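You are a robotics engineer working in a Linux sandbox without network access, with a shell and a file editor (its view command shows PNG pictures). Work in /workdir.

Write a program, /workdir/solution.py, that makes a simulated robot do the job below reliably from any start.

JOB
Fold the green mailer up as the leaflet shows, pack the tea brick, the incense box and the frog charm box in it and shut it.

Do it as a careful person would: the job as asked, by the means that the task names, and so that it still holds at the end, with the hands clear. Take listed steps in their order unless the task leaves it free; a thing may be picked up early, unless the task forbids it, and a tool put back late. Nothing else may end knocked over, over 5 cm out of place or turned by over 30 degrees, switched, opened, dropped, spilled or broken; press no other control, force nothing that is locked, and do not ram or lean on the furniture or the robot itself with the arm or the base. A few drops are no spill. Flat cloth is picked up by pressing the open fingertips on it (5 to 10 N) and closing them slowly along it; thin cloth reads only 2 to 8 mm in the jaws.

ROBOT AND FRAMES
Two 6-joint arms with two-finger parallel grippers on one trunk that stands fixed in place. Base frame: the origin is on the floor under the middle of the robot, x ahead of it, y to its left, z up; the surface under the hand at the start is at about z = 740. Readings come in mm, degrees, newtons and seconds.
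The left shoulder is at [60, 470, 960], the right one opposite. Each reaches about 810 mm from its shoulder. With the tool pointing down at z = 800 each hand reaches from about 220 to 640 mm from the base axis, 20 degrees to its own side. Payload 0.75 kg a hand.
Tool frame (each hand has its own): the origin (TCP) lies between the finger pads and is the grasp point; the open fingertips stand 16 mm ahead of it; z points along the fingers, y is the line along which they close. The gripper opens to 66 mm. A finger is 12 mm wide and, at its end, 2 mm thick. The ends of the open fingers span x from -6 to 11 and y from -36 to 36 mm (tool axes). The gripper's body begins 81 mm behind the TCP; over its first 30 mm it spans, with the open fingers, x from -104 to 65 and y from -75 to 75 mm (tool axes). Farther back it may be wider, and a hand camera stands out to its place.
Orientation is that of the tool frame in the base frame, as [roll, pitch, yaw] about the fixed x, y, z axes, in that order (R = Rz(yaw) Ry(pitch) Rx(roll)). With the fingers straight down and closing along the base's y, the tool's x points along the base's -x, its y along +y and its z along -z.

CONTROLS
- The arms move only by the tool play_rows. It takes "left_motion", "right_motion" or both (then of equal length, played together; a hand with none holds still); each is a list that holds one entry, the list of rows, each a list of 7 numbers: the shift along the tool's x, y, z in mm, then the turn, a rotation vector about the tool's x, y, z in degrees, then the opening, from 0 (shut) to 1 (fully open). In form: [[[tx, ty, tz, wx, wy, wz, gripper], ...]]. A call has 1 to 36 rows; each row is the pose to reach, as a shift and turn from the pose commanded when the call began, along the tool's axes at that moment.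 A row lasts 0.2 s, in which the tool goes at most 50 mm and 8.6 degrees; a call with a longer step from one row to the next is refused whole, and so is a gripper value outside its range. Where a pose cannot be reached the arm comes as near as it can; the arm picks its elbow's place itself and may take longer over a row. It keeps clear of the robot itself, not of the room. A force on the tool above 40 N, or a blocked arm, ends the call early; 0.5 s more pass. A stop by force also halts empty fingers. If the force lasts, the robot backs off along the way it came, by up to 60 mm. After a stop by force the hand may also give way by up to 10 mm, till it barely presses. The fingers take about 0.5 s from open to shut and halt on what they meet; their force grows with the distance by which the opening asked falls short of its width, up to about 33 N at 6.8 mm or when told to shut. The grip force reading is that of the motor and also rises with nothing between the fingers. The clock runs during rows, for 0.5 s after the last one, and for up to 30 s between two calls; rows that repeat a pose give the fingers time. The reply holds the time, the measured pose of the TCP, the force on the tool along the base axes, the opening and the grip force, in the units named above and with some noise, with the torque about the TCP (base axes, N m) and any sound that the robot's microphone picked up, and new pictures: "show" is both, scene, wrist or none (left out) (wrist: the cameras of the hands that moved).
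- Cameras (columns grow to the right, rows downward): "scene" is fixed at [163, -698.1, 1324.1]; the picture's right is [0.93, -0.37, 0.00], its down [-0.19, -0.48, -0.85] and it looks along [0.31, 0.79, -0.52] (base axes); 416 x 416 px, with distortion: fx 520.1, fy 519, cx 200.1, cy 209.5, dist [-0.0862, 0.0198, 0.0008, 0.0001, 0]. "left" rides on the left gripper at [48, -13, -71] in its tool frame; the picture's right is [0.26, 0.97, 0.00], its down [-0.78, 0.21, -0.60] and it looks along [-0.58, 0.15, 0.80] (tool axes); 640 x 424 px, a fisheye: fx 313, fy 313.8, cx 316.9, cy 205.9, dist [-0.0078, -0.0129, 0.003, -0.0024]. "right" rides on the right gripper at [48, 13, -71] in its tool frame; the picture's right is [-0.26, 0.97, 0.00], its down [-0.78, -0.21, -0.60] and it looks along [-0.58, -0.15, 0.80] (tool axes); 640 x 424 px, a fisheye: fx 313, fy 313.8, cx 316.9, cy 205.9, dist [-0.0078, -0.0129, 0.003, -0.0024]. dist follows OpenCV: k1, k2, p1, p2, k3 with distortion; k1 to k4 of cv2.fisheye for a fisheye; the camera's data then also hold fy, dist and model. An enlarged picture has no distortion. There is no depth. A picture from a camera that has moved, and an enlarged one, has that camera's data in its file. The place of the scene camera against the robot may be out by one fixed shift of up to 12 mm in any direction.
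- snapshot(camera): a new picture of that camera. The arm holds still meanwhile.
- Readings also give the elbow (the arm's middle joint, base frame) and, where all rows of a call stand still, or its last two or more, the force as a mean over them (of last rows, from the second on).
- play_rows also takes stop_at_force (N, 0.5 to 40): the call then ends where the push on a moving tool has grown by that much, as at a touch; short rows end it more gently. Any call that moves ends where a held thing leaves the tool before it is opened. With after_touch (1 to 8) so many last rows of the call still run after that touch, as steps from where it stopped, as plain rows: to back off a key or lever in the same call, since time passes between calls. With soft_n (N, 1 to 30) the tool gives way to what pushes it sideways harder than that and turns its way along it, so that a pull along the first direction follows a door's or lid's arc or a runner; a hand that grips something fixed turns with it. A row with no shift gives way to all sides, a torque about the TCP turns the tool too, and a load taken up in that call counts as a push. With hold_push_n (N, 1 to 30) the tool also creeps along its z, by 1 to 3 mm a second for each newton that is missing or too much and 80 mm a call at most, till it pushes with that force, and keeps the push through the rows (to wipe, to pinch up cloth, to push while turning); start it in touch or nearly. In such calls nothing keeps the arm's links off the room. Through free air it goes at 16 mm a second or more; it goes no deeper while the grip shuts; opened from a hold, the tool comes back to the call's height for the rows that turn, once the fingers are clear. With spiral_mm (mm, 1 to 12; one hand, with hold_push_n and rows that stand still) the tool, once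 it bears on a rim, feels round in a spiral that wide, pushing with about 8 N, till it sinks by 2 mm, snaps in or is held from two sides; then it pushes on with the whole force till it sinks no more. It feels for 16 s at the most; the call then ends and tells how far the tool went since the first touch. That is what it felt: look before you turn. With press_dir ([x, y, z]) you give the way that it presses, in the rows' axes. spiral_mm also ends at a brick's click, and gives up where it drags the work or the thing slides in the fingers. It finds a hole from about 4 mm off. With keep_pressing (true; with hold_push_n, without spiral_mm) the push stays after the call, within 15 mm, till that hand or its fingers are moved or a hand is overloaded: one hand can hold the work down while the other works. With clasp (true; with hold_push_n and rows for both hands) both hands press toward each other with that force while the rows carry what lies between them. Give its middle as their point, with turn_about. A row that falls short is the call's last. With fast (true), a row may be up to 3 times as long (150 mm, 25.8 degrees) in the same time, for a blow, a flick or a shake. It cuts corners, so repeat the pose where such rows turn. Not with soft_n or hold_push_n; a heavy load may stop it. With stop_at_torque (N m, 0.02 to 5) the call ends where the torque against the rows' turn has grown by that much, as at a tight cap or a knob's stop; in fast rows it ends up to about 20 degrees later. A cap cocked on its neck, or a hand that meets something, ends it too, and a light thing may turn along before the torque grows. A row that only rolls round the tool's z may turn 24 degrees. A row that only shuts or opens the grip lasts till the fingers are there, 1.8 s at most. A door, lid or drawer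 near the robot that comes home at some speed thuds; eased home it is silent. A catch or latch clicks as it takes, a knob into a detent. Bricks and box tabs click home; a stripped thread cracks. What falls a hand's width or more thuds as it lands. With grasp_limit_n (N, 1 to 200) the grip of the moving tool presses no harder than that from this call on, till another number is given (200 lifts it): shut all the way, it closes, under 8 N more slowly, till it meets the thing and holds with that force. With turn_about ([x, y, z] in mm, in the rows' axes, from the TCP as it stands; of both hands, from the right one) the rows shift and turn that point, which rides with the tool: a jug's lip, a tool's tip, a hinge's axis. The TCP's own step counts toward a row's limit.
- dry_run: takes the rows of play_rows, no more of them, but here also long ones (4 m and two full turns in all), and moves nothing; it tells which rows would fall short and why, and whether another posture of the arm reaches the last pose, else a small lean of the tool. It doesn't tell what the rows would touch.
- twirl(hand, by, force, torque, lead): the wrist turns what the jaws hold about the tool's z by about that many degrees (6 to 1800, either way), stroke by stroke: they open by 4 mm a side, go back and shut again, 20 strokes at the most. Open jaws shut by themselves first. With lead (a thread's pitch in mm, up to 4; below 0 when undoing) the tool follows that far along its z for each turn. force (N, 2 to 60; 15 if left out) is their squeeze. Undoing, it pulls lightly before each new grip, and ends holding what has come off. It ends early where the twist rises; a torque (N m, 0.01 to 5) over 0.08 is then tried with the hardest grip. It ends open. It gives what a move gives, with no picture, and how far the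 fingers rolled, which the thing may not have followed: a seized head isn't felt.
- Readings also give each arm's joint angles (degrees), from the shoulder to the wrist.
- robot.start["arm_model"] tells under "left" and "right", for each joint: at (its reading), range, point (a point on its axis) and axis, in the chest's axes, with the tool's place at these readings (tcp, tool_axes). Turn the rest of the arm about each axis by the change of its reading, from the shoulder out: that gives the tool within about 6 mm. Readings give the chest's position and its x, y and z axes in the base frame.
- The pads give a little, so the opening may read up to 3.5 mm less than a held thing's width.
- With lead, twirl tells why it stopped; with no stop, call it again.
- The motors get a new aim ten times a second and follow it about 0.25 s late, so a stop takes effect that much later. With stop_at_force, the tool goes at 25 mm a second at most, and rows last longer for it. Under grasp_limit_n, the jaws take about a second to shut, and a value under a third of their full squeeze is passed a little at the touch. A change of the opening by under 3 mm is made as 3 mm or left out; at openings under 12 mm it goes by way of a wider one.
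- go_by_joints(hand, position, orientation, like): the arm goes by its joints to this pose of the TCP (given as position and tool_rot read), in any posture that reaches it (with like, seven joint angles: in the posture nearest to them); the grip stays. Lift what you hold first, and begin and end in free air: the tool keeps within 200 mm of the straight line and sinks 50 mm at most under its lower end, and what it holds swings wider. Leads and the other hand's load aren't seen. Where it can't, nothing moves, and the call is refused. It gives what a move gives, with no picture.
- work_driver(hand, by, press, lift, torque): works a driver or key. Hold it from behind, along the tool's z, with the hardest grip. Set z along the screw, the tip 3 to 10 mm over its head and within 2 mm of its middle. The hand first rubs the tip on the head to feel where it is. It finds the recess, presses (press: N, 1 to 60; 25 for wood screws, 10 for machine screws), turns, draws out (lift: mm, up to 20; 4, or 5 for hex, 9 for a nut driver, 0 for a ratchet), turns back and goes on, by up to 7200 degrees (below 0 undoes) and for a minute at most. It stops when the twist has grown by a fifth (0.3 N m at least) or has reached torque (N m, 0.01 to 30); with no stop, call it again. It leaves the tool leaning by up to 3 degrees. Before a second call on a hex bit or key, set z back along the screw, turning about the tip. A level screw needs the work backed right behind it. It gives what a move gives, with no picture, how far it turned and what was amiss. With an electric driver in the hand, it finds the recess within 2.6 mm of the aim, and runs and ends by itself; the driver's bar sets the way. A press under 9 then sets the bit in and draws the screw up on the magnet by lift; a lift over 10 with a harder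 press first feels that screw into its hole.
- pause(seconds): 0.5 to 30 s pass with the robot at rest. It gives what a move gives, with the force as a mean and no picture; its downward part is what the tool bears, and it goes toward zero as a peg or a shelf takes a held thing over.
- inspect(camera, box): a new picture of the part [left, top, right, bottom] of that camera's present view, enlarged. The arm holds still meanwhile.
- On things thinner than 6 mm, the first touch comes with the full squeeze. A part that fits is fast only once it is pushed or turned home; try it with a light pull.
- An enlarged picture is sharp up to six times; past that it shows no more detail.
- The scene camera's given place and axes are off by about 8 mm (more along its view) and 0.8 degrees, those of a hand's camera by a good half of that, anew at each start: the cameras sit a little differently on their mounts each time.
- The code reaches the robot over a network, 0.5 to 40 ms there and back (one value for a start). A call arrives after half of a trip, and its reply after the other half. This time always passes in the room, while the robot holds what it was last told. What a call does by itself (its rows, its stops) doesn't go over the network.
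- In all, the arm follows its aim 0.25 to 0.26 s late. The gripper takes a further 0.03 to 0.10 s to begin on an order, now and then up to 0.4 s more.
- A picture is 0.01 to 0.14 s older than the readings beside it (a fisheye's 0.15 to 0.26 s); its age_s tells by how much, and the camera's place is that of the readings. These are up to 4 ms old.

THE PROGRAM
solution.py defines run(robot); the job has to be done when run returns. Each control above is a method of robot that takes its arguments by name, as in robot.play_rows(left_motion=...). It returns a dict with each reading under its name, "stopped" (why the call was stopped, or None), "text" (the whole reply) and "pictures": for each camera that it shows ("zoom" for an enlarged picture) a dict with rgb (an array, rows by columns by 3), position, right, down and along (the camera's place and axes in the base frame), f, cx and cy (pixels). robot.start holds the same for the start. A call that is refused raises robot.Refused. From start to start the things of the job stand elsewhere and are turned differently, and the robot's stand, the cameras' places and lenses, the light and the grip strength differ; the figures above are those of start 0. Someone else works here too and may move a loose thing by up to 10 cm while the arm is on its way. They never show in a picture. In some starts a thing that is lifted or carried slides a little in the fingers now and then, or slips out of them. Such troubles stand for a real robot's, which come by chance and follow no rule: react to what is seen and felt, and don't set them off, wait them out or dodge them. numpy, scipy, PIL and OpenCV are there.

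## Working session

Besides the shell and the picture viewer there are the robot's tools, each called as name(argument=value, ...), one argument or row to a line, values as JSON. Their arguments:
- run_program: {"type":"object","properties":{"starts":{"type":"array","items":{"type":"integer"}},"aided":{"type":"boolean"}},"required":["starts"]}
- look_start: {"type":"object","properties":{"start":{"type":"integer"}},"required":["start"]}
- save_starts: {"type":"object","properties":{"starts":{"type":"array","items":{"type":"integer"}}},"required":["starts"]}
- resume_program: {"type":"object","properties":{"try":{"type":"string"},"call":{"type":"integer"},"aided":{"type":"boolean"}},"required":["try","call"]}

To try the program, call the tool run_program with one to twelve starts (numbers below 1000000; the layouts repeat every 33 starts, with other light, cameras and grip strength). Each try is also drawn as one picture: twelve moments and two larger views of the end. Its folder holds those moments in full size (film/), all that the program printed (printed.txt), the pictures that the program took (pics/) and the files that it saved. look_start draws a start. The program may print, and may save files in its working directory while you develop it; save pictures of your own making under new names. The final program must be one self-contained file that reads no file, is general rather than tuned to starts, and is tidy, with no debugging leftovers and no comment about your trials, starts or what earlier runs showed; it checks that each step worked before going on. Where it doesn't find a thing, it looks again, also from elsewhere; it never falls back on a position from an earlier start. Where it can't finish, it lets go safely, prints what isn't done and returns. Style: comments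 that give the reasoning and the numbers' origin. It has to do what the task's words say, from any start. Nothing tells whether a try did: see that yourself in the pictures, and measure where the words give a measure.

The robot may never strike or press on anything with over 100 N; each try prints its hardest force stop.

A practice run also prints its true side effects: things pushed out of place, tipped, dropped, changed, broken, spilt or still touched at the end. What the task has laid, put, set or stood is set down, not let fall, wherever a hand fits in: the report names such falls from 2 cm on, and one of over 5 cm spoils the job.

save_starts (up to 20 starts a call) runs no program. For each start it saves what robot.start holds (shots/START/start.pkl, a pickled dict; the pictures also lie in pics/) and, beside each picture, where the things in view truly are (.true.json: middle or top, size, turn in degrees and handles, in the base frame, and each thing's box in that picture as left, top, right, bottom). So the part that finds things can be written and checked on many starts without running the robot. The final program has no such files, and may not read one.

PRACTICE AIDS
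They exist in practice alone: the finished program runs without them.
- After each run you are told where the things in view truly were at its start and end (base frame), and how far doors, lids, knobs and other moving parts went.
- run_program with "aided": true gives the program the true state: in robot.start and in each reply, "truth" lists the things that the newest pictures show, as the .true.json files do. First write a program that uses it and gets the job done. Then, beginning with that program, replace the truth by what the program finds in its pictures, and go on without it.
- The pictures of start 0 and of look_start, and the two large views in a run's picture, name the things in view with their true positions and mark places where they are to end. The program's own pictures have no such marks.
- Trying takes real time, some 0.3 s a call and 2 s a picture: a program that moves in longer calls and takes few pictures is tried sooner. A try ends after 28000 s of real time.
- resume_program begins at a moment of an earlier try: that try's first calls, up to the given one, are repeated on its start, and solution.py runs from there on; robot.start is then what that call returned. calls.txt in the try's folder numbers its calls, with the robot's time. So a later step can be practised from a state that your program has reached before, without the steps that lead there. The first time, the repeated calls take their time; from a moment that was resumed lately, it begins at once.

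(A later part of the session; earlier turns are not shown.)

run_program(
  starts=[14,9,22],
  aided=true,
)

```text
start 14: the program ran to its end; ended at 113 s after 55 calls; force stops 0; side effects: none; picture: runs/025_start14/film.png
truly, at the start (base frame, mm): green mailer middle [336.0, 28.0, 741.0], turned -83.0 degrees; tea brick middle [613.0, 257.0, 748.0], turned -56.0 degrees; green mailer inside top [340.0, 29.0, 743.0], turned -83.0 degrees; incense box middle [611.0, -247.0, 748.0], turned 165.0 degrees; frog charm box middle [409.0, -309.0, 748.0], turned 163.0 degrees; green mailer left outer wall middle [320.0, 149.0, 741.0], turned to -0.0 degrees (shut 90.0, open 0.0); green mailer left wall top middle [316.0, 186.0, 741.0], turned to -0.0 degrees (shut 90.0, open 0.0); green mailer left back ear middle [404.0, 145.0, 741.0], turned to 0.0 degrees (shut 90.0, open 0.0); green mailer left inner wall middle [311.0, 221.0, 741.0], turned to -0.0 degrees (shut 90.0, open 0.0); green mailer left front ear middle [240.0, 124.0, 741.0], turned to -0.0 degrees (shut 90.0, open 0.0); green mailer back wall middle [420.0, 39.0, 741.0], turned to -0.0 degrees (shut 90.0, open 0.0); green mailer front wall middle [253.0, 17.0, 741.0], turned to 0.0 degrees (shut 90.0, open 0.0); green mailer left lid wing middle [487.0, 150.0, 741.0], turned to 0.0 degrees (shut 90.0, open 0.0); green mailer right inner wall middle [361.0, -165.0, 741.0], turned to -0.0 degrees (shut 90.0, open 0.0); green mailer right wall top middle [357.0, -129.0, 741.0], turned to -0.0 degrees (shut 90.0, open 0.0); green mailer lid middle [501.0, 50.0, 741.0], turned to -0.0 degrees (shut 90.0, open 0.0)
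truly, at the end (base frame, mm): green mailer middle [336.0, 28.0, 741.0], turned -83.0 degrees; tea brick middle [613.0, 257.0, 748.0], turned -56.0 degrees; green mailer inside top [340.0, 29.0, 743.0], turned -83.0 degrees; incense box middle [611.0, -247.0, 748.0], turned 165.0 degrees; frog charm box middle [409.0, -309.0, 748.0], turned 163.0 degrees; small yellow cup middle [360.0, -500.0, 759.0], turned -90.0 degrees; white mug lid middle [345.0, 490.0, 755.0], turned -90.0 degrees; steel infuser middle [345.0, 580.0, 760.0], turned -90.0 degrees; small teal cup middle [450.0, -500.0, 759.0], turned -90.0 degrees; clear cover middle [490.0, 565.0, 796.0], turned -90.0 degrees; stepped side middle [475.0, -590.0, 811.0], turned -90.0 degrees; small white cup middle [540.0, -500.0, 759.0], turned -90.0 degrees; green mailer left inner wall middle [311.0, 221.0, 741.0], turned to -0.0 degrees (shut 90.0, open 0.0); small black cup middle [310.0, -700.0, 759.0], turned -90.0 degrees; board rest middle [475.0, -625.0, 749.0], turned -90.0 degrees; stepped side middle [475.0, -660.0, 811.0], turned -90.0 degrees
truly, parts that move: green mailer left outer wall turns from 90 (shut) to 0 (open) degrees: -0 at the start, -0 to -0 on the way, -0 at the end; green mailer left wall top turns from 90 (shut) to 0 (open) degrees: -0 at the start, -0 to -0 on the way, -0 at the end; green mailer left back ear turns from 90 (shut) to 0 (open) degrees: 0 at the start, 0 to 0 on the way, 0 at the end; green mailer left inner wall turns from 90 (shut) to 0 (open) degrees: -0 at the start, -0 to -0 on the way, -0 at the end; green mailer left front ear turns from 90 (shut) to 0 (open) degrees: -0 at the start, -0 to -0 on the way, -0 at the end; green mailer back wall turns from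 90 (shut) to 0 (open) degrees: -0 at the start, -0 to -0 on the way, -0 at the end; green mailer front wall turns from 90 (shut) to 0 (open) degrees: 0 at the start, 0 to 0 on the way, 0 at the end; green mailer left lid wing turns from 90 (shut) to 0 (open) degrees: 0 at the start, 0 to 0 on the way, 0 at the end
cpu 9.7323741 off [-11.7  -1.    0.6] [336.  28.   7.]
[ 0.1 -0.4  0.2 -0.3  3.3 -0.1 -0.2  1.4  0.8 -2.5  3.7  1.9 -0.1  0.1  0.1]
[ 0.1 -0.4  0.1  1.4  2.6 -0.   0.2 -1.4 -0.5 -0.4 -4.7  3.4 -0.2 -0.3  0. ]

start 9: the program ran to its end; ended at 113 s after 55 calls; force stops 0; side effects: none; picture: runs/025_start9/film.png
truly, at the start (base frame, mm): green mailer middle [341.0, -35.0, 741.0], turned -89.0 degrees; tea brick middle [485.0, 315.0, 748.0], turned 140.0 degrees; green mailer inside top [345.0, -35.0, 743.0], turned -89.0 degrees; incense box middle [612.0, -179.0, 748.0], turned 156.0 degrees; frog charm box middle [458.0, -210.0, 748.0], turned -148.0 degrees; green mailer left front ear middle [256.0, 70.0, 741.0], turned to -0.0 degrees (shut 90.0, open 0.0); green mailer left outer wall middle [338.0, 87.0, 741.0], turned to -0.0 degrees (shut 90.0, open 0.0); green mailer left wall top middle [337.0, 124.0, 741.0], turned to -0.0 degrees (shut 90.0, open 0.0); green mailer left inner wall middle [336.0, 160.0, 741.0], turned to -0.0 degrees (shut 90.0, open 0.0); green mailer right front ear middle [261.0, -144.0, 741.0], turned to -0.0 degrees (shut 90.0, open 0.0); green mailer front wall middle [257.0, -37.0, 741.0], turned to -0.0 degrees (shut 90.0, open 0.0); green mailer right outer wall middle [344.0, -157.0, 741.0], turned to -0.0 degrees (shut 90.0, open 0.0); green mailer left back ear middle [421.0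, 74.0, 741.0], turned to 0.0 degrees (shut 90.0, open 0.0); green mailer right wall top middle [345.0, -194.0, 741.0], turned to -0.0 degrees (shut 90.0, open 0.0); green mailer right inner wall middle [346.0, -230.0, 741.0], turned to -0.0 degrees (shut 90.0, open 0.0); green mailer right back ear middle [426.0, -140.0, 741.0], turned to 0.0 degrees (shut 90.0, open 0.0)
truly, at the end (base frame, mm): green mailer middle [341.0, -35.0, 741.0], turned -89.0 degrees; tea brick middle [485.0, 315.0, 748.0], turned 140.0 degrees; green mailer inside top [345.0, -35.0, 743.0], turned -89.0 degrees; incense box middle [612.0, -179.0, 748.0], turned 156.0 degrees; frog charm box middle [458.0, -210.0, 748.0], turned -148.0 degrees; small yellow cup middle [410.0, -450.0, 759.0], turned -90.0 degrees; white mug lid middle [395.0, 540.0, 755.0], turned -90.0 degrees; small teal cup middle [500.0, -450.0, 759.0], turned -90.0 degrees; steel infuser middle [395.0, 630.0, 760.0], turned -90.0 degrees; small black cup middle [360.0, -650.0, 759.0], turned -90.0 degrees; stepped side middle [525.0, -540.0, 811.0], turned -90.0 degrees; green mailer right inner wall middle [346.0, -230.0, 741.0], turned to -0.0 degrees (shut 90.0, open 0.0); clear cover middle [540.0, 615.0, 796.0], turned -90.0 degrees; stepped side middle [525.0, -610.0, 811.0], turned -90.0 degrees; board rest middle [525.0, -575.0, 749.0], turned -90.0 degrees; green mailer right wall top middle [345.0, -194.0, 741.0], turned to -0.0 degrees (shut 90.0, open 0.0)
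truly, parts that move: green mailer left front ear turns from 90 (shut) to 0 (open) degrees: -0 at the start, -0 to -0 on the way, -0 at the end; green mailer left outer wall turns from 90 (shut) to 0 (open) degrees: -0 at the start, -0 to -0 on the way, -0 at the end; green mailer left wall top turns from 90 (shut) to 0 (open) degrees: -0 at the start, -0 to -0 on the way, -0 at the end; green mailer left inner wall turns from 90 (shut) to 0 (open) degrees: -0 at the start, -0 to -0 on the way, -0 at the end; green mailer right front ear turns from 90 (shut) to 0 (open) degrees: -0 at the start, -0 to -0 on the way, -0 at the end; green mailer front wall turns from 90 (shut) to 0 (open) degrees: -0 at the start, -0 to -0 on the way, -0 at the end; green mailer right outer wall turns from 90 (shut) to 0 (open) degrees: -0 at the start, -0 to -0 on the way, -0 at the end; green mailer left back ear turns from 90 (shut) to 0 (open) degrees: 0 at the start, 0 to 0 on the way, 0 at the end
cpu 9.557691213 off [-5.9 -3.5  0.5] [341. -35.   1.]
[-0.2 -0.   0.1  0.5  2.3  0.1  2.1  1.3  1.3  4.1 -2.7  2.3 -0.1 -0.2 -0.1]
[-0.1 -0.2 -0.1  0.8  1.2  0.  -2.1 -1.3 -1.1  2.4  0.5 -2.5 -0.8 -0.3  0. ]

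start 22: the program ran to its end; ended at 111 s after 55 calls; force stops 0; side effects: none; picture: runs/025_start22/film.png
truly, at the start (base frame, mm): green mailer middle [340.0, 6.0, 741.0], turned -85.0 degrees; tea brick middle [444.0, 275.0, 748.0], turned 142.0 degrees; green mailer inside top [344.0, 7.0, 743.0], turned -85.0 degrees; incense box middle [358.0, -316.0, 748.0], turned 128.0 degrees; frog charm box middle [476.0, -252.0, 748.0], turned 73.0 degrees; green mailer left back ear middle [413.0, 120.0, 741.0], turned to 0.0 degrees (shut 90.0, open 0.0); green mailer left outer wall middle [329.0, 128.0, 741.0], turned to -0.0 degrees (shut 90.0, open 0.0); green mailer left wall top middle [326.0, 164.0, 741.0], turned to -0.0 degrees (shut 90.0, open 0.0); green mailer left inner wall middle [323.0, 200.0, 741.0], turned to -0.0 degrees (shut 90.0, open 0.0); green mailer left lid wing middle [496.0, 122.0, 741.0], turned to 0.0 degrees (shut 90.0, open 0.0); green mailer back wall middle [424.0, 14.0, 741.0], turned to -0.0 degrees (shut 90.0, open 0.0); green mailer left front ear middle [248.0, 106.0, 741.0], turned to -0.0 degrees (shut 90.0, open 0.0); green mailer lid middle [506.0, 21.0, 741.0], turned to -0.0 degrees (shut 90.0, open 0.0); green mailer front wall middle [257.0, -1.0, 741.0], turned to 0.0 degrees (shut 90.0, open 0.0); green mailer right inner wall middle [358.0, -188.0, 741.0], turned to -0.0 degrees (shut 90.0, open 0.0); green mailer tuck flap middle [584.0, 28.0, 741.0], turned to -0.0 degrees (shut 90.0, open 0.0)
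truly, at the end (base frame, mm): green mailer middle [340.0, 6.0, 741.0], turned -85.0 degrees; tea brick middle [444.0, 275.0, 748.0], turned 142.0 degrees; green mailer inside top [344.0, 7.0, 743.0], turned -85.0 degrees; incense box middle [358.0, -316.0, 748.0], turned 128.0 degrees; frog charm box middle [476.0, -252.0, 748.0], turned 73.0 degrees; small yellow cup middle [360.0, -500.0, 759.0], turned -90.0 degrees; white mug lid middle [345.0, 490.0, 755.0], turned -90.0 degrees; steel infuser middle [345.0, 580.0, 760.0], turned -90.0 degrees; small teal cup middle [450.0, -500.0, 759.0], turned -90.0 degrees; clear cover middle [490.0, 565.0, 796.0], turned -90.0 degrees; stepped side middle [475.0, -590.0, 811.0], turned -90.0 degrees; small white cup middle [540.0, -500.0, 759.0], turned -90.0 degrees; small black cup middle [310.0, -700.0, 759.0], turned -90.0 degrees; stepped side middle [475.0, -660.0, 811.0], turned -90.0 degrees; board rest middle [475.0, -625.0, 749.0], turned -90.0 degrees; green mailer left inner wall middle [323.0, 200.0, 741.0], turned to -0.0 degrees (shut 90.0, open 0.0)
truly, parts that move: green mailer left back ear turns from 90 (shut) to 0 (open) degrees: 0 at the start, 0 to 0 on the way, 0 at the end; green mailer left outer wall turns from 90 (shut) to 0 (open) degrees: -0 at the start, -0 to -0 on the way, -0 at the end; green mailer left wall top turns from 90 (shut) to 0 (open) degrees: -0 at the start, -0 to -0 on the way, -0 at the end; green mailer left inner wall turns from 90 (shut) to 0 (open) degrees: -0 at the start, -0 to -0 on the way, -0 at the end; green mailer left lid wing turns from 90 (shut) to 0 (open) degrees: 0 at the start, 0 to 0 on the way, 0 at the end; green mailer back wall turns from 90 (shut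) to 0 (open) degrees: -0 at the start, -0 to -0 on the way, -0 at the end; green mailer left front ear turns from 90 (shut) to 0 (open) degrees: -0 at the start, -0 to -0 on the way, -0 at the end; green mailer lid turns from 90 (shut) to 0 (open) degrees: -0 at the start, -0 to -0 on the way, -0 at the end
cpu 9.184283446 off [ 2.  -0.2 -0.4] [340.   6.   5.]
[-0.2 -0.  -0.2  2.6 -0.4 -0.8  3.6  1.8  0.2  0.4  3.6  0.6  0.1 -0.3  0.6]
[ -0.   -0.1  -0.1  -1.5  -0.4   0.6  -3.6  -1.8   0.2   5.4  -1.5 -13.    0.   -0.3   0.9]
```

```bash
cd /workdir/src && python3 - <<'EOF'
s=open('c_card.py').read()
old=s[s.index('    def placements(self):'):s.index('    def cloud(self')]
s=s.replace(old,'''    def placements(self):
        return folded(self.folds, rz(self.yaw), self.origin)

''')
s=s.replace('''class Mailer:''','''def folded(folds, axes=np.eye(3), shift=NONE):
    """For each panel the turn and shift that take it from the flat blank to its place."""
    placed = {None: (axes, shift)}
    for name, (parent, way, crease, _) in PANELS.items():
        axes, shift = placed[parent]
        hinge, fold = way * crease + UP * CARD / 2, turn(np.cross(way, UP) * folds.get(name, 0))
        placed[name] = axes @ fold, shift + axes @ (hinge - fold @ hinge)
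    return placed


def set_after(angle):
    """Where a crease comes to rest after being bent this far: it keeps a good half, beyond the first 10 degrees."""
    return .57 * max(angle - 10, 0)


class Mailer:''')
open('c_card.py','w').write(s)
s=open('z_dev.py').read()
s=s.replace("st=pickle.loads(STATE)","st=min(map(pickle.loads,STATE),key=lambda st:sum(norm(a.q-st['arms'][k]['q']) for k,a in s.arms.items()))")
open('z_dev.py','w').write(s)
EOF
cat > mk.sh <<'EOF'
#!/bin/bash
# mk.sh trial.py  (ST=run/name embeds the marked states of those runs);  mk.sh alone builds the final program
cd /workdir/src; cat [a-y]_*.py > ../solution.py
if [ -n "$1" ]; then
  if [ -n "$ST" ]; then python3 - >> ../solution.py <<PY
import glob,sys,os
run,name='$ST'.split('/'); F=[f for r in run.split(',') for f in sorted(glob.glob(f'/workdir/runs/{r}*/state_{name}.pkl'))]
print('STATE=',[open(f,'rb').read() for f in F])
for f in F: d=os.path.dirname(f); print(os.path.basename(d),[l.strip() for l in open(d+'/marks.txt') if l.split()[0]==name],file=sys.stderr)
PY
  fi
  cat z_dev.py "$@" >> ../solution.py
fi
python3 -m py_compile ../solution.py
EOF
cat > g_fold.py <<'EOF'
    # -- Helpers for all steps. Panels are named as for the left side: 1 is the own side, -1 the other.

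    def key(self, name):
        return name if isinstance(name, str) else (name[0], name[1] * self.side)

    def fold(self, name):
        return self.mailer.folds[self.key(name)]

    def expect(self, changes):
        self.mailer = self.mailer.changed({self.key(name): value for name, value in changes.items()})

    def placed(self, name, changes=()):
        return folded({**{panel: self.fold(panel) for panel in PANELS}, **dict(changes)})[name]

    def spot(self, name, point, changes=()):
        """Where a point of the flat blank's panel is, with the given creases changed."""
        axes, shift = self.placed(name, changes)
        return axes @ point + shift

    def riding(self, name, pose, changes=()):
        """A pose given against the flat blank's panel, carried along with it."""
        axes, shift = self.placed(name, changes)
        return Pose(axes @ pose.at + shift, axes @ pose.axes, pose.grip, axes @ pose.push)

    def standing(self):
        """Points on whatever stands up from the table."""
        cloud = np.vstack([self.mailer.cloud(), *self.things.values()])
        return cloud[cloud[:, 2] > TABLE + 8]

    def lift_off(self, arm, step=60 * UP):
        """Takes the force off, then the hand away."""
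        self.go(arm, *[self.aim(arm).moved(push=NONE)] * 2)
        self.go(arm, self.aim(arm).moved(step / 5), self.aim(arm).moved(step), speed=10)

    def pin(self, points, stroke, force=20):
        """The other hand pins the blank to the table at one of the points, clear of the own hand's stroke."""
        avoid = np.vstack([self.sweep(self.own, stroke), self.standing()])
        for point in points:
            for pose in self.free_poses(self.other, vec(*point, CARD), avoid)[:6]:
                down = [pose.moved(height * UP) for height in (70, 12, 1)]
                if self.rehearse(self.other, down)[0] > 15 and len(self.sweep(self.other, down)):
                    self.approach(self.other, down)
                    self.go(self.other, down[1], speed=10)
                    self.go(self.other, down[2], *(down[2].moved(push=-force * k * UP) for k in (.3, .6, 1, 1)), speed=2)
                    return
        raise Trouble('no place to hold the blank')

    def slide(self, x, y, yaw):
        """Both hands press on the blank and slide it to a new place."""
        self.face(1)
        step, spin = self.frame.T @ (vec(x, y, TABLE) - self.mailer.origin), wrap(yaw - self.mailer.yaw)
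        shares = np.r_[0, steps(0, 1, 1 / max(norm(step) / 8, abs(spin) / 2.5, 1))]
        strokes = []
        for arm in (self.own, self.other):
            options = []
            for along, look, lean in itertools.product((0, 40, 85, 170), (-90, -45, 0), (10, 20)):
                axes = rz(-self.mailer.yaw) @ upright(look * arm.sign, 0, lean * arm.sign)
                stroke = [Pose(rz(spin * k) @ vec(along, 115 * arm.sign, CARD + 1) + step * k, axes) for k in shares]
                ease, rows = self.rehearse(arm, [stroke[0].moved(70 * UP), *stroke[::3], stroke[-1].moved(60 * UP)])
                if rows and (along < 50 or not self.fold(('back ear', arm.sign))):
                    deck = min(deck_distance(hand_points(*arm.pose(q), 0)) for q, _, _ in rows)
                    options.append((min(ease, deck - 5, 28) - along / 100, stroke))
            if not options or max(score for score, _ in options) < 10:
                raise Trouble('the blank lies out of reach')
            strokes.append(max(options, key=lambda option: option[0])[1])
            self.approach(arm, [strokes[-1][0].moved(70 * UP), *strokes[-1]])
        self.go_both(*([s[0].moved(9 * UP)] for s in strokes), speed=10)
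        self.go_both(*([s[0], s[0].moved(push=-4 * UP), s[0].moved(push=-7 * UP)] for s in strokes), speed=2)
        # The table's friction, about half the pressing force, would hold the soft arms back: it is fed forward.
        self.go_both(*([b.moved(push=-7 * UP + 3 * (b.at - a.at) / max(norm(b.at - a.at), 1)) for a, b in zip(s, s[1:])]
                       for s in strokes))
        self.go_both(*([s[-1].moved(push=-4 * UP), s[-1], s[-1], s[-1].moved(60 * UP)] for s in strokes), speed=8)
        self.mailer = self.mailer.changed({'x': x, 'y': y, 'yaw': yaw})

    # -- Folding panels that lie flat

    def scoop(self, edge, way, axes, path):
        """Lifts a flat panel by its cut edge. One finger is set on the table beside the edge and presses its pad
        against it, along the panel, so that friction carries the edge up. path(angle) is where the edge then is."""
        arm = self.own

        def at(point, push=NONE):
            return finger_at(point, axes, -way, 1, push)

        self.go(arm, at(edge + 6 * way + 10 * UP), speed=10)
        self.go(arm, at(edge + 6 * way + 3 * UP), *[at(edge + 6 * way + 2 * UP, -5 * UP)] * 2, speed=2)
        level = (self.where(arm).at - at(NONE).at)[2] * UP
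        self.go(arm, *(at(edge + level - k * way, -4 * UP - way * (k + 6) / 2) for k in (-4, -2, 0, 2, 4, 6, 6, 6)))
        beyond = (self.where(arm).at - at(edge).at) @ way
        self.report('scoop', level[2], beyond)
        touch = edge + level + beyond * way
        arm.goal = self.track(arm, [at(touch - UP)])[-1][0]
        poses = [at(touch + k * UP, -8 * way - (3 - 3 * k) * UP) for k in (0, .5, 1)]
        for angle in np.r_[2:12:1.5, 13:61:2.5]:
            poses.append(at(touch + path(angle) - path(0), -8 * (way * cos(angle) + UP * sin(angle))))
        self.go(arm, *poses)

    def fold_flat(self, names, edge, axes, top, holds):
        """Scoops the last of the named panels up by a point of its edge and pushes it over, till their creases
        are bent by `top` in all."""
        way, edge = PANELS[names[-1]][1], vec(*edge, 0)

        def spot(angle, inset=0., lift=0.):
            return self.spot(names[-1], edge - inset * way + lift * UP, dict.fromkeys(names, angle / len(names)))

        def behind(angle, inset=14.):
            return finger_at(spot(angle, inset), axes, -way)

        start = finger_at(edge + 6 * way + 60 * UP, axes, -way)
        over = [behind(angle, np.interp(angle, (60, 90), (0, 14))) for angle in steps(60, top, 5)]
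        back = [behind(angle) for angle in steps(top, set_after(top) - 25, 6)]
        stroke = [start, start.moved(-60 * UP), behind(30, 0), *over, *back, back[-1].moved(45 * UP)]
        self.pin(holds, stroke)
        self.locate()
        self.approach(self.own, stroke)
        self.scoop(edge, way, axes, lambda angle: spot(angle, 0, CARD / 2))
        self.report_view('scooped')
        self.go(self.own, *over, over[-1])
        self.report_view('over')
        self.go(self.own, *back, back[-1].moved(45 * UP))
        self.expect(dict.fromkeys(names, set_after(top / len(names))))
        self.report_view('rest')
        return behind

    def report(self, *words):
        pass

    def report_view(self, tag):
        pass

    def locate(self):
        pass


EOF
python3 - <<'EOF'
s=open('z_dev.py').read()
s=s.replace("    def save(s):","""    def report(s,*w): print('  ',*[round(x,1) if isinstance(x,float) else x for x in w])
    def report_view(s,tag): s.show(tag)
    def locate(s): s.cheat()
    def save(s):""")
open('z_dev.py','w').write(s)
EOF
cat > dry.py <<'EOF'
# dry.py trial.py : runs a trial without the robot, printing margins per move
import pickle,glob,sys,time
for f in sorted(glob.glob('/workdir/src/[a-y]_*.py'))+['/workdir/src/z_dev.py']+sys.argv[1:2]: exec(compile(open(f).read(),f,'exec'))
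class Fake: start=pickle.load(open('/workdir/shots/14/start.pkl','rb'))
class Dry(Dev):
    def __init__(s):
        super().__init__(Fake); s.mailer=Mailer(336,28,7); s.acc={}
        for a in s.arms.values(): a.goal=a.q=a.sent=s.PARK.copy()
    def call(s,c,**k):
        for a in s.arms.values(): a.q=a.goal.copy()
        return {'stopped':None,'text':''}
    def play(s,tr):
        for a,rows in tr.items():
            o=s.arms[-a.sign]; O=hand_points(*o.pose(o.goal),o.grip); C=s.standing()
            for q,g,_ in rows:
                p,R=a.pose(q); P=hand_points(p,R,g)
                v=[a.ease(q),deck_distance(P),hand_distance(p,R,g,O) if len(tr)==1 else 60,P[-len(BODY_POINTS):,2].min()-TABLE]
                s.acc[a.name]=np.minimum(s.acc.get(a.name,[999]*4),v)
        super().play(tr)
    def show(s,tag='',**k):
        if tag: print(f'{tag:10s}',*[f"{h} ease/deck/hand/table {v.round().astype(int)}" for h,v in s.acc.items()]); s.acc={}
    def cheat(s): pass
    def mark(s,n): pass
    def tie(s): pass
    def survey(s): pass
    def report(s,*w): pass
t=time.time(); trial(Dry()); print('cpu %.0f'%(time.time()-t))
EOF
cat > t2.py <<'EOF'
def trial(b):
    b.slide(325,10,-30); b.locate(); b.show('slid'); b.mark('slid')
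    behind=b.fold_flat(['front'],(-117.8,65),upright(90,-8,5),130,[(30,20),(30,-20),(30,-60)])
    print(b.other.q.round(),b.own.q.round())
    b.go(b.own,behind(40,-20),behind(35))
    for top,wait in((130,25),(150,0),(165,0),(178,0)):
        b.go(b.own,*[behind(a) for a in steps(35,top,5)],behind(top))
        if wait: b.call('pause',seconds=wait)
        b.show(f'p{top}')
        b.go(b.own,*[behind(a) for a in steps(top,35,6)]); b.show(f'f{top}')
EOF
python3 dry.py t2.py
```

```text
Traceback (most recent call last):
  File "/workdir/src/dry.py", line 3, in <module>
    for f in sorted(glob.glob('/workdir/src/[a-y]_*.py'))+['/workdir/src/z_dev.py']+sys.argv[1:2]: exec(compile(open(f).read(),f,'exec'))
                                                                                                        ~~~~~~~^^^^^^^^^^^^^^^^^^^^^^^^^
  File "/workdir/src/g_fold.py", line 3
    def key(self, name):
IndentationError: unexpected indent
```

```bash
cd /workdir/src && python3 - <<'EOF'
s=open('dry.py').read()
s=s.replace("for f in sorted(glob.glob('/workdir/src/[a-y]_*.py'))+['/workdir/src/z_dev.py']+sys.argv[1:2]: exec(compile(open(f).read(),f,'exec'))",
"open('/workdir/tmp/all.py','w').write(''.join(open(f).read() for f in sorted(glob.glob('/workdir/src/[a-y]_*.py'))+['/workdir/src/z_dev.py']+sys.argv[1:2]))\nexec(compile(open('/workdir/tmp/all.py').read(),'/workdir/tmp/all.py','exec'))")
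open('dry.py','w').write(s)
open('../dev/env2.py','w').write('''import pickle,glob
open('/workdir/tmp/all2.py','w').write(''.join(open(f).read() for f in sorted(glob.glob('/workdir/src/[a-y]_*.py'))+['/workdir/src/z_dev.py']))
exec(compile(open('/workdir/tmp/all2.py').read(),'/workdir/tmp/all2.py','exec'))
def load(run): return pickle.load(open(sorted(glob.glob(f'/workdir/runs/{run}*'))[-1]+'/log.pkl','rb'))
def sheet(ims,cols,out='/workdir/tmp/s.png'):
    ims=list(ims)
    while len(ims)%cols: ims.append(ims[0]*0)
    Image.fromarray(np.vstack([np.hstack(ims[i:i+cols]) for i in range(0,len(ims),cols)])).save(out)
''')
EOF
python3 dry.py t2.py
```

```text
slid       left ease/deck/hand/table [33 68 60 78] right ease/deck/hand/table [32 33 60 77]
scooped    right ease/deck/hand/table [27 47  3 32] left ease/deck/hand/table [29 14 41 80]
over       left ease/deck/hand/table [ 42  61  17 121]
rest       left ease/deck/hand/table [ 38  45  18 115]
[ 50.  45.  90.  51.  27. 128.] [ 56.  22. 103.   1.  45. 115.]
p130       left ease/deck/hand/table [ 36  31  17 108]
f130       left ease/deck/hand/table [ 36  40  18 108]Traceback (most recent call last):
  File "/workdir/src/dry.py", line 28, in <module>
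    t=time.time(); trial(Dry()); print('cpu %.0f'%(time.time()-t))
                   ~~~~~^^^^^^^
  File "/workdir/tmp/all.py", line 947, in trial
    b.go(b.own,*[behind(a) for a in steps(35,top,5)],behind(top))
    ~~~~^^^^^^^^^^^^^^^^^^^^^^^^^^^^^^^^^^^^^^^^^^^^^^^^^^^^^^^^^
  File "/workdir/tmp/all.py", line 628, in go
    self.play({arm: self.track(arm, poses, speed, spin)})
    ~~~~~~~~~^^^^^^^^^^^^^^^^^^^^^^^^^^^^^^^^^^^^^^^^^^^^
  File "/workdir/src/dry.py", line 20, in play
    super().play(tr)
    ~~~~~~~~~~~~^^^^
  File "/workdir/tmp/all.py", line 596, in play
    raise Trouble('the hands would meet')
Trouble: the hands would meet
```

```bash
cd /workdir/src && python3 - <<'EOF'
s=open('g_fold.py').read()
old=s[s.index("    def pin("):s.index("    def slide(")]
s=s.replace(old,'''    def pin(self, points, stroke, force=20):
        """The other hand pins the blank to the table at one of the points, clear of the own hand's stroke."""
        avoid = np.vstack([self.sweep(self.own, stroke), self.standing()])
        options = [option for point in points for option in self.free_poses(self.other, vec(*point, CARD), avoid)]
        self.stand_back(self.own)
        for _, pose in sorted(options, key=lambda option: -option[0])[:20]:
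            down = [pose.moved(height * UP) for height in (50, 12, 1)]
            if self.is_free(self.other, down):
                self.approach(self.other, down)
                self.go(self.other, down[1], speed=10)
                self.go(self.other, down[2], *(down[2].moved(push=-force * k * UP) for k in (.3, .6, 1, 1)), speed=2)
                return
        raise Trouble('no place to hold the blank')

    def is_free(self, arm, stroke, need=6):
        """Whether the arm can make the stroke at ease, and without touching anything that stands."""
        ease, rows = self.rehearse(arm, stroke)
        cloud = self.obstacles(arm)
        cloud = cloud[cloud[:, 2] > TABLE + 8]
        return ease > 15 and all(hand_distance(*arm.pose(q), grip, cloud) > need for q, grip, _ in rows)

    def stand_back(self, arm):
        self.swing(arm, vec(25, -5, 105, 0, 65, 0), arm.grip)

''')
s=s.replace("""        stroke = [start, start.moved(-60 * UP), behind(30, 0), *over, *back, back[-1].moved(45 * UP)]""","""        stroke = [start, start.moved(-60 * UP), behind(30, 0), *over, behind(178), *back, back[-1].moved(45 * UP)]""")
open('g_fold.py','w').write(s)
s=open('e_move.py').read()
s=s.replace('''those with the most room and ease first."""''','''each with a score for its room and ease."""''')
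s=s.replace('''                        options.append((min(room, 35) + .3 * min(arm.ease(q), 45) - .15 * lean, room, pose))
        return [pose for _, room, pose in sorted(options, key=lambda option: -option[0]) if room > 8]''','''                        if room > 10:
                            options.append((min(room, 35) + .3 * min(arm.ease(q), 45) - .15 * lean, pose))
        return options''')
open('e_move.py','w').write(s)
EOF
sed -i 's/\[(30,20),(30,-20),(30,-60)\]/[(35,-20),(35,-60)]/' t2.py; python3 dry.py t2.py; ST=025/cal ./mk.sh t2.py
```

```text
slid       left ease/deck/hand/table [33 68 60 78] right ease/deck/hand/table [32 33 60 77]
scooped    left ease/deck/hand/table [29 14 60 80] right ease/deck/hand/table [43 53 60 58]
over       left ease/deck/hand/table [ 42  61  51 121]
rest       left ease/deck/hand/table [ 38  45  53 115]
[47. 40. 94. 34. 44. 82.] [ 56.  22. 103.   1.  45. 115.]
p130       left ease/deck/hand/table [ 36  31  51 108]
f130       left ease/deck/hand/table [ 36  40  53 108]
p150       left ease/deck/hand/table [ 37  43  43 107]
f150       left ease/deck/hand/table [ 36  40  45 108]
p165       left ease/deck/hand/table [37 43 38 94]
f165       left ease/deck/hand/table [36 40 40 99]
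p178       left ease/deck/hand/table [37 43 37 82]
f178       left ease/deck/hand/table [36 40 37 88]
cpu 4025_start14 ['cal 55']
025_start22 ['cal 55']
025_start9 ['cal 55']
```

resume_program(
  try="025_start14",
  call=55,
  aided=true,
)

```text
start 14: the program ran to its end; ended at 238 s after 41 calls; force stops 0; side effects: post box is still touched; picture: runs/026_start14/film.png
truly, at the start (base frame, mm): green mailer middle [336.0, 28.0, 741.0], turned -83.0 degrees; tea brick middle [613.0, 257.0, 748.0], turned -56.0 degrees; green mailer inside top [340.0, 29.0, 743.0], turned -83.0 degrees; incense box middle [611.0, -247.0, 748.0], turned 165.0 degrees; frog charm box middle [409.0, -309.0, 748.0], turned 163.0 degrees; green mailer left outer wall middle [320.0, 149.0, 741.0], turned to -0.0 degrees (shut 90.0, open 0.0); green mailer left wall top middle [316.0, 186.0, 741.0], turned to -0.0 degrees (shut 90.0, open 0.0); green mailer left back ear middle [404.0, 145.0, 741.0], turned to 0.0 degrees (shut 90.0, open 0.0); green mailer left inner wall middle [311.0, 221.0, 741.0], turned to -0.0 degrees (shut 90.0, open 0.0); green mailer left front ear middle [240.0, 124.0, 741.0], turned to -0.0 degrees (shut 90.0, open 0.0); green mailer back wall middle [420.0, 39.0, 741.0], turned to -0.0 degrees (shut 90.0, open 0.0); green mailer front wall middle [253.0, 17.0, 741.0], turned to 0.0 degrees (shut 90.0, open 0.0); green mailer left lid wing middle [487.0, 150.0, 741.0], turned to 0.0 degrees (shut 90.0, open 0.0); green mailer right inner wall middle [361.0, -165.0, 741.0], turned to -0.0 degrees (shut 90.0, open 0.0); green mailer right wall top middle [357.0, -129.0, 741.0], turned to -0.0 degrees (shut 90.0, open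 0.0); green mailer lid middle [501.0, 50.0, 741.0], turned to -0.0 degrees (shut 90.0, open 0.0)
truly, at the end (base frame, mm): green mailer middle [348.0, 8.0, 741.0], turned -118.0 degrees; tea brick middle [613.0, 257.0, 748.0], turned -56.0 degrees; green mailer inside top [351.0, 6.0, 743.0], turned -118.0 degrees; incense box middle [611.0, -247.0, 748.0], turned 165.0 degrees; frog charm box middle [409.0, -309.0, 748.0], turned 163.0 degrees; green mailer right back ear middle [371.0, -126.0, 742.0], turned to 0.0 degrees (shut 90.0, open 0.0); green mailer left front ear middle [324.0, 141.0, 742.0], turned to 0.0 degrees (shut 90.0, open 0.0); green mailer right outer wall middle [291.0, -101.0, 741.0], turned to 0.0 degrees (shut 90.0, open 0.0); green mailer back wall middle [423.0, -31.0, 741.0], turned to 0.0 degrees (shut 90.0, open 0.0); green mailer front wall middle [274.0, 46.0, 742.0], turned to -0.0 degrees (shut 90.0, open 0.0); green mailer right wall top middle [274.0, -133.0, 742.0], turned to 0.1 degrees (shut 90.0, open 0.0); green mailer left outer wall middle [404.0, 116.0, 742.0], turned to 0.1 degrees (shut 90.0, open 0.0); green mailer right lid wing middle [448.0, -159.0, 742.0], turned to 0.0 degrees (shut 90.0, open 0.0); green mailer left wall top middle [421.0, 148.0, 742.0], turned to 0.1 degrees (shut 90.0, open 0.0); green mailer right front ear middle [225.0, -49.0, 742.0], turned to 0.0 degrees (shut 90.0, open 0.0); green mailer right inner wall middle [258.0, -165.0, 742.0], turned to -0.0 degrees (shut 90.0, open 0.0)
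truly, parts that move: green mailer left outer wall turns from 90 (shut) to 0 (open) degrees: -0 at the start, -0 to 0.1 on the way, 0.1 at the end; green mailer left wall top turns from 90 (shut) to 0 (open) degrees: -0 at the start, -0 to 0.1 on the way, 0.1 at the end; green mailer left back ear turns from 90 (shut) to 0 (open) degrees: 0 at the start, 0 to 0 on the way, 0 at the end; green mailer left inner wall turns from 90 (shut) to 0 (open) degrees: -0 at the start, -0 to -0 on the way, -0 at the end; green mailer left front ear turns from 90 (shut) to 0 (open) degrees: -0 at the start, -0 to -0 on the way, 0 at the end; green mailer back wall turns from 90 (shut) to 0 (open) degrees: -0 at the start, -0 to -0 on the way, 0 at the end; green mailer front wall turns from 90 (shut) to 0 (open) degrees: 0 at the start, 0 to 0 on the way, -0 at the end; green mailer left lid wing turns from 90 (shut) to 0 (open) degrees: 0 at the start, 0 to 0 on the way, 0 at the end
slid own 0,1,0 oth -2,-1,-2 m 343 6 -25 0 | 
   scoop 1.3 -2.7
scooped own -2,4,-8 oth 2,1,1 m 348 7 -28 0 | 
over own -1,1,-1 oth 2,1,1 m 348 7 -28 0 | 
rest own -1,-0,-1 oth 2,1,1 m 348 7 -28 0 | 
[45. 43. 89. 32. 46. 78.] [ 57.  23. 103.  -0.  41. 123.]
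p130 own 1,1,-2 oth 2,2,1 m 348 7 -28 0 | 
f130 own 1,-0,1 oth 2,2,1 m 348 7 -28 0 | 
p150 own -0,0,-1 oth 2,2,1 m 348 7 -28 0 | 
f150 own 2,-2,1 oth 2,2,1 m 348 7 -28 0 | 
p165 own 0,1,-1 oth 2,2,1 m 348 8 -28 0 | 
f165 own 1,-1,1 oth 2,2,1 m 348 8 -28 0 | 
p178 own 0,-0,0 oth 2,2,1 m 348 8 -28 0 | 
f178 own 2,-0,-0 oth 2,2,1 m 348 8 -28 0 |
```

resume_program(
  try="025_start22",
  call=55,
  aided=true,
)

```text
start 22: the program ran to its end; ended at 235 s after 41 calls; force stops 0; side effects: post box is still touched; picture: runs/027_start22/film.png
truly, at the start (base frame, mm): green mailer middle [340.0, 6.0, 741.0], turned -85.0 degrees; tea brick middle [444.0, 275.0, 748.0], turned 142.0 degrees; green mailer inside top [344.0, 7.0, 743.0], turned -85.0 degrees; incense box middle [358.0, -316.0, 748.0], turned 128.0 degrees; frog charm box middle [476.0, -252.0, 748.0], turned 73.0 degrees; green mailer left back ear middle [413.0, 120.0, 741.0], turned to 0.0 degrees (shut 90.0, open 0.0); green mailer left outer wall middle [329.0, 128.0, 741.0], turned to -0.0 degrees (shut 90.0, open 0.0); green mailer left wall top middle [326.0, 164.0, 741.0], turned to -0.0 degrees (shut 90.0, open 0.0); green mailer left inner wall middle [323.0, 200.0, 741.0], turned to -0.0 degrees (shut 90.0, open 0.0); green mailer left lid wing middle [496.0, 122.0, 741.0], turned to 0.0 degrees (shut 90.0, open 0.0); green mailer back wall middle [424.0, 14.0, 741.0], turned to -0.0 degrees (shut 90.0, open 0.0); green mailer left front ear middle [248.0, 106.0, 741.0], turned to -0.0 degrees (shut 90.0, open 0.0); green mailer lid middle [506.0, 21.0, 741.0], turned to -0.0 degrees (shut 90.0, open 0.0); green mailer front wall middle [257.0, -1.0,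 741.0], turned to 0.0 degrees (shut 90.0, open 0.0); green mailer right inner wall middle [358.0, -188.0, 741.0], turned to -0.0 degrees (shut 90.0, open 0.0); green mailer tuck flap middle [584.0, 28.0, 741.0], turned to -0.0 degrees (shut 90.0, open 0.0)
truly, at the end (base frame, mm): green mailer middle [344.0, 10.0, 741.0], turned -112.0 degrees; tea brick middle [444.0, 275.0, 748.0], turned 142.0 degrees; green mailer inside top [347.0, 8.0, 743.0], turned -112.0 degrees; incense box middle [358.0, -316.0, 748.0], turned 128.0 degrees; frog charm box middle [476.0, -252.0, 748.0], turned 73.0 degrees; green mailer right back ear middle [380.0, -121.0, 742.0], turned to 0.0 degrees (shut 90.0, open 0.0); green mailer left front ear middle [307.0, 140.0, 742.0], turned to 0.0 degrees (shut 90.0, open 0.0); green mailer right outer wall middle [298.0, -103.0, 741.0], turned to 0.0 degrees (shut 90.0, open 0.0); green mailer back wall middle [422.0, -22.0, 741.0], turned to 0.0 degrees (shut 90.0, open 0.0); green mailer front wall middle [266.0, 41.0, 742.0], turned to 0.2 degrees (shut 90.0, open 0.0); green mailer left outer wall middle [389.0, 123.0, 742.0], turned to 0.1 degrees (shut 90.0, open 0.0); green mailer right wall top middle [284.0, -138.0, 742.0], turned to 0.1 degrees (shut 90.0, open 0.0); green mailer left wall top middle [403.0, 157.0, 742.0], turned to 0.1 degrees (shut 90.0, open 0.0); green mailer right lid wing middle [459.0, -147.0, 742.0], turned to 0.0 degrees (shut 90.0, open 0.0); green mailer right front ear middle [227.0, -59.0, 742.0], turned to 0.0 degrees (shut 90.0, open 0.0); green mailer right inner wall middle [271.0, -171.0, 742.0], turned to -0.0 degrees (shut 90.0, open 0.0)
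truly, parts that move: green mailer left back ear turns from 90 (shut) to 0 (open) degrees: 0 at the start, 0 to 0 on the way, 0 at the end; green mailer left outer wall turns from 90 (shut) to 0 (open) degrees: -0 at the start, -0 to 0.1 on the way, 0.1 at the end; green mailer left wall top turns from 90 (shut) to 0 (open) degrees: -0 at the start, -0 to 0.1 on the way, 0.1 at the end; green mailer left inner wall turns from 90 (shut) to 0 (open) degrees: -0 at the start, -0 to -0 on the way, -0 at the end; green mailer left lid wing turns from 90 (shut) to 0 (open) degrees: 0 at the start, 0 to 0 on the way, 0 at the end; green mailer back wall turns from 90 (shut) to 0 (open) degrees: -0 at the start, -0 to -0 on the way, 0 at the end; green mailer left front ear turns from 90 (shut) to 0 (open) degrees: -0 at the start, -0 to -0 on the way, 0 at the end; green mailer lid turns from 90 (shut) to 0 (open) degrees: -0 at the start, -0 to -0 on the way, -0 at the end
slid own 0,1,1 oth -1,1,0 m 337 6 -19 0 | 
   scoop 1.0 -1.4
scooped own -1,5,-8 oth 3,0,2 m 343 8 -22 0 | 
over own -1,-0,-1 oth 3,1,2 m 343 8 -22 0 | 
rest own 1,-1,-1 oth 3,1,2 m 343 9 -22 0 | 
[43. 46. 83. 32. 55. 74.] [ 58.  24. 102.  -4.  46. 130.]
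p130 own 1,0,-3 oth 3,1,2 m 343 9 -22 0 | 
f130 own 1,1,0 oth 3,2,2 m 343 9 -22 0 | 
p150 own -0,-2,-2 oth 3,2,2 m 343 9 -22 0 | 
f150 own 1,-0,1 oth 3,2,2 m 343 9 -22 0 | 
p165 own -2,0,-3 oth 3,2,2 m 343 9 -22 0 | 
f165 own 1,1,0 oth 3,2,2 m 343 10 -22 0 | 
p178 own -1,0,-1 oth 3,2,2 m 344 10 -22 0 | 
f178 own 0,1,0 oth 3,2,2 m 344 10 -22 0 |
```

```bash
cd /workdir; cat > tmp/dump.py <<'EOF'
import sys
exec(open('/workdir/dev/env2.py').read())
L=load(sys.argv[1]); a0,a1=int(sys.argv[2]),int(sys.argv[3])
st=pickle.load(open('/workdir/shots/14/start.pkl','rb')); A={1:Arm(st,'left'),-1:Arm(st,'right')}
for d in L:
    if not a0<=d['n']<=a1: continue
    if d['control']!='play_rows':
        T=[t for t in d.get('truth') or [] if t['name']=='green mailer']
        print(d['n'],d['control'],*[(t['centre'],t['yaw']+90) for t in T]); continue
    m=Mailer(*d['mailer']); F=rz(m.yaw)@np.diag([1,d['side'],1]); o=[]
    for k in(d['side'],-d['side']):
        s=d['arm'][k]; f=lambda q:(lambda p,R:F.T@(p+R@TIP-m.origin))(*A[k].pose(q,s['errors']))
        o.append(f"{f(s['goal']).round().astype(int)} miss {f(s['q'])-f(s['goal'])} gap {s['gap']:.0f} F {(F.T@d[A[k].name+'_wrist_force']).round().astype(int)}")
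    print(d['n'],'%.0f'%d['time'],' | '.join(o))
EOF
python3 tmp/dump.py 027 55 85; dev/v.sh 3 420 'v0[1-3]*'
```

```text
55 start ([340.0, 6.0, 741.0], 5.0)
56 116 [  0 115  74] miss [0.4 1.3 0.1] gap 0 F [-3  4  0] | [ -83 -454  251] miss [-1.1 -0.3 -0.7] gap 66 F [2 0 1]
57 120 [  0 115  74] miss [ 0.7 -1.   0.2] gap 0 F [-1  3  1] | [   0 -115   74] miss [-0.2  0.1  0.9] gap 0 F [-3 -3  1]
58 122 [  0 115  13] miss [-1.1 -1.5  0.8] gap 0 F [ 2 -2  1] | [   0 -115   13] miss [-1.2  1.1  0.2] gap 0 F [1 1 2]
59 124 [  0 115   4] miss [-1.4 -0.7  0.2] gap 0 F [ 1 -1 14] | [   0 -115    4] miss [-1.4  0.9 -0.2] gap 0 F [ 1 -1 17]
60 128 [ 49 103   4] miss [-1.6  1.1  0.1] gap 0 F [-8  8 14] | [-82 -87   4] miss [-1.  -1.2 -0.1] gap 0 F [5 2 2]
61 130 [ 49 103  64] miss [0.4 0.7 0.7] gap 0 F [ 0  1 -3] | [-82 -87  64] miss [-0.6  0.9  0.4] gap 0 F [-2 -1 -3]
62 inspect ([337.0, 6.0, 742.0], -19.0)
63 inspect ([337.0, 6.0, 742.0], -19.0)
64 136 [-35 305 265] miss [-0.  -0.5  1.7] gap 0 F [ 5 -2  2] | [ -36 -112   64] miss [-0.6  2.5  2.5] gap 0 F [ 0  0 -2]
65 138 [-35 305 265] miss [-0.6  0.2  1.5] gap 0 F [5 0 1] | [ 35 -60  53] miss [-0.3 -1.6 -2.1] gap 0 F [-2 -7  1]
66 140 [-35 305 265] miss [-0.9  0.2  1.5] gap 0 F [5 0 1] | [ 35 -60  15] miss [ 0.3 -1.  -0.3] gap 0 F [0 1 1]
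67 142 [-35 305 265] miss [-1.3  0.4  1.3] gap 0 F [ 3 -1  1] | [ 35 -60   4] miss [ 1.5 -0.2  2. ] gap 0 F [ -5 -10  29]
68 inspect ([338.0, 7.0, 741.0], -19.0)
69 146 [-91  65  65] miss [0.5 1.5 0.8] gap 66 F [ 1 -1  2] | [ 34 -61   4] miss [ 1.6 -0.   2. ] gap 0 F [ -4 -10  32]
70 148 [-91  65  15] miss [-0.5 -0.3  1.4] gap 66 F [1 0 2] | [ 34 -61   4] miss [ 1.6 -0.1  2. ] gap 0 F [ -4 -11  33]
71 150 [-91  65   7] miss [-1.9  0.5 -1. ] gap 66 F [ 2 -1 14] | [ 34 -61   4] miss [1.7 0.1 1.9] gap 0 F [-3 -9 31]
72 152 [-79  65   6] miss [-4.6 -0.1 -0.3] gap 66 F [-16   6  13] | [ 34 -61   4] miss [1.9 0.1 1.9] gap 0 F [ -4 -10  32]
73 158 [-50  65  64] miss [-0.8  4.8 -7.7] gap 66 F [-5  3  0] | [ 34 -61   4] miss [2.9 0.5 1.9] gap 0 F [-2 -8 33]
74 inspect ([343.0, 8.0, 741.0], -22.0)
75 162 [15 65 48] miss [-1.  -0.2 -1.4] gap 66 F [-6  3  0] | [ 34 -61   4] miss [2.9 0.7 1.9] gap 0 F [-2 -8 33]
76 inspect ([343.0, 8.0, 741.0], -22.0)
77 166 [-58  65  87] miss [ 0.8 -0.7 -0.7] gap 66 F [-1  1 -3] | [ 34 -61   4] miss [2.9 0.8 1.9] gap 0 F [-1 -7 33]
78 inspect ([343.0, 9.0, 741.0], -22.0)
79 168 [-62  65  36] miss [ 0.2  2.6 -1. ] gap 66 F [-5  3  3] | [ 34 -61   4] miss [3.  0.8 1.9] gap 0 F [-2 -7 33]
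80 173 [15 65 48] miss [-2.   0.3 -2. ] gap 66 F [-6  4  1] | [ 34 -61   4] miss [2.9 0.9 1.9] gap 0 F [-2 -6 33]
81 pause ([343.0, 9.0, 741.0], -22.0)
82 inspect ([343.0, 9.0, 741.0], -22.0)
83 202 [-62  65  36] miss [0.9 0.7 0.4] gap 66 F [2 0 2] | [ 34 -61   4] miss [2.9 1.6 2. ] gap 0 F [ 0 -5 32]
84 inspect ([343.0, 9.0, 741.0], -22.0)
85 207 [28 65 34] miss [-0.4 -1.8 -1.9] gap 66 F [-5  3  1] | [ 34 -61   4] miss [2.9 1.6 2. ] gap 0 F [ 0 -6 32]
```

View /workdir/tmp/s.png

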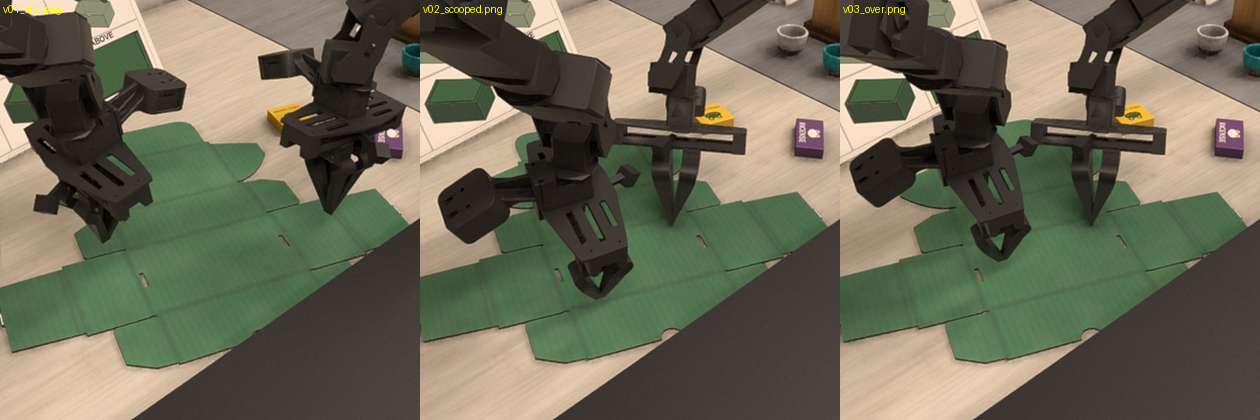

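```bash
cd /workdir/src && python3 - <<'EOF'
s=open('e_move.py').read()
old=s[s.index("    def free_poses("):]
s=s.replace(old,'''    def free_poses(self, arm, point, avoid):
        """Poses of the shut hand on a point of the card that keep clear of `avoid`: roomy, easy, upright ones first."""
        options = []
        for yaw, lean, way in itertools.product(range(0, 360, 30), (0, 12, 24, 34, 42), range(0, 360, 30)):
            pose = Pose(point, upright(yaw, lean * cos(way), lean * sin(way)))
            ease = max((arm.ease(q) for q in arm.postures(*self.to_base(pose))), default=0) if lean or not way else 0
            if ease > 20:
                options.append((.3 * min(ease, 45) - .15 * lean, pose))
        options.sort(key=lambda option: -option[0])
        for need in (35, 22, 10):
            for _, pose in options:
                tcp, axes = self.to_base(pose)
                body = BODY_POINTS @ axes.T + tcp
                if deck_distance(body) > 22 and body[:, 2].min() > TABLE + 12 and hand_distance(tcp, axes, 0, avoid) > need:
                    yield pose


''')
s=s.replace("np.floor(points / 9)","np.floor(points / 11)")
open('e_move.py','w').write(s)
s=open('b_arm.py').read()
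s=s.replace('''    outside = np.maximum(BLOCKS[:, 0, None] - local, local - BLOCKS[:, 1, None])
    body = np.sqrt((np.maximum(outside, 0) ** 2).sum(-1)).min()
''','''    outside = np.maximum(np.abs(local - BLOCKS.mean(1)[:, None]) - np.diff(BLOCKS, axis=1) / 2, 0)
    body = np.sqrt(np.einsum('bpk,bpk->bp', outside, outside).min())
''')
s=s.replace("local = local[np.abs(local + 90 * UP).max(1) < 190]","local = local[(np.abs(local + (28, 0, 107)) < (140, 130, 173)).all(1)]")
s=s.replace("return 60.0","return 50.0").replace(".min(), 60.0)",".min(), 50.0)").replace("0 or less where one is inside it","0 where one is inside it, and 50 at most")
open('b_arm.py','w').write(s)
s=open('g_fold.py').read()
old=s[s.index("        options = [option for point in points"):s.index("            down = [pose.moved(height")]
s=s.replace(old,'''        self.stand_back(self.own)
        for pose in self.free_poses(self.other, vec(*point, CARD), avoid):
''').replace("def pin(self, points,","def pin(self, point,").replace("at one of the points","at a point")
s=s.replace("s[0].moved(push=-4 * UP), s[0].moved(push=-7 * UP)","s[0].moved(push=-6 * UP), s[0].moved(push=-12 * UP)").replace("push=-7 * UP + 3 *","push=-12 * UP + 5 *").replace("s[-1].moved(push=-4 * UP)","s[-1].moved(push=-6 * UP)")
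s=s.replace("""        def behind(angle, inset=14.):
            return finger_at(spot(angle, inset), axes, -way)
""","""        def behind(angle, inset=14.):
            lean = np.interp(angle, (45, 130), (0, 20))
            return finger_at(spot(angle, inset), turn(np.cross(UP, way) * lean) @ axes, -way)
""")
s=s.replace("""        over = [behind(angle, np.interp(angle, (60, 90), (0, 14))) for angle in steps(60, top, 5)]""","""        over = [behind(angle, np.interp(angle, (45, 80), (3, 14))) for angle in steps(45, top, 5)]""")
s=s.replace("""        for angle in np.r_[2:12:1.5, 13:61:2.5]:
            poses.append(at(touch + path(angle) - path(0), -8 * (way * cos(angle) + UP * sin(angle))))""","""        for angle in np.r_[2:12:1.5, 13:46:2.5]:
            force = np.interp(angle, (20, 45), (8, 2))
            poses.append(at(touch + path(angle) - path(0), -force * (way * cos(angle) + UP * sin(angle))))""")
s=s.replace("top, holds):","top, hold):").replace("self.pin(holds,","self.pin(hold,")
open('g_fold.py','w').write(s)
EOF
sed -i 's/\[(35,-20),(35,-60)\]/(40,50)/' t2.py; python3 dry.py t2.py; ST=025/cal ./mk.sh t2.py
```

```text
slid       left ease/deck/hand/table [33 68 50 78] right ease/deck/hand/table [32 33 50 77]Traceback (most recent call last):
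  File "/workdir/src/dry.py", line 28, in <module>
    t=time.time(); trial(Dry()); print('cpu %.0f'%(time.time()-t))
                   ~~~~~^^^^^^^
  File "/workdir/tmp/all.py", line 957, in trial
    behind=b.fold_flat(['front'],(-117.8,65),upright(90,-8,5),130,(40,50))
  File "/workdir/tmp/all.py", line 872, in fold_flat
    self.pin(hold, stroke)
    ~~~~~~~~^^^^^^^^^^^^^^
  File "/workdir/tmp/all.py", line 793, in pin
    raise Trouble('no place to hold the blank')
Trouble: no place to hold the blank
025_start14 ['cal 55']
025_start22 ['cal 55']
025_start9 ['cal 55']
```

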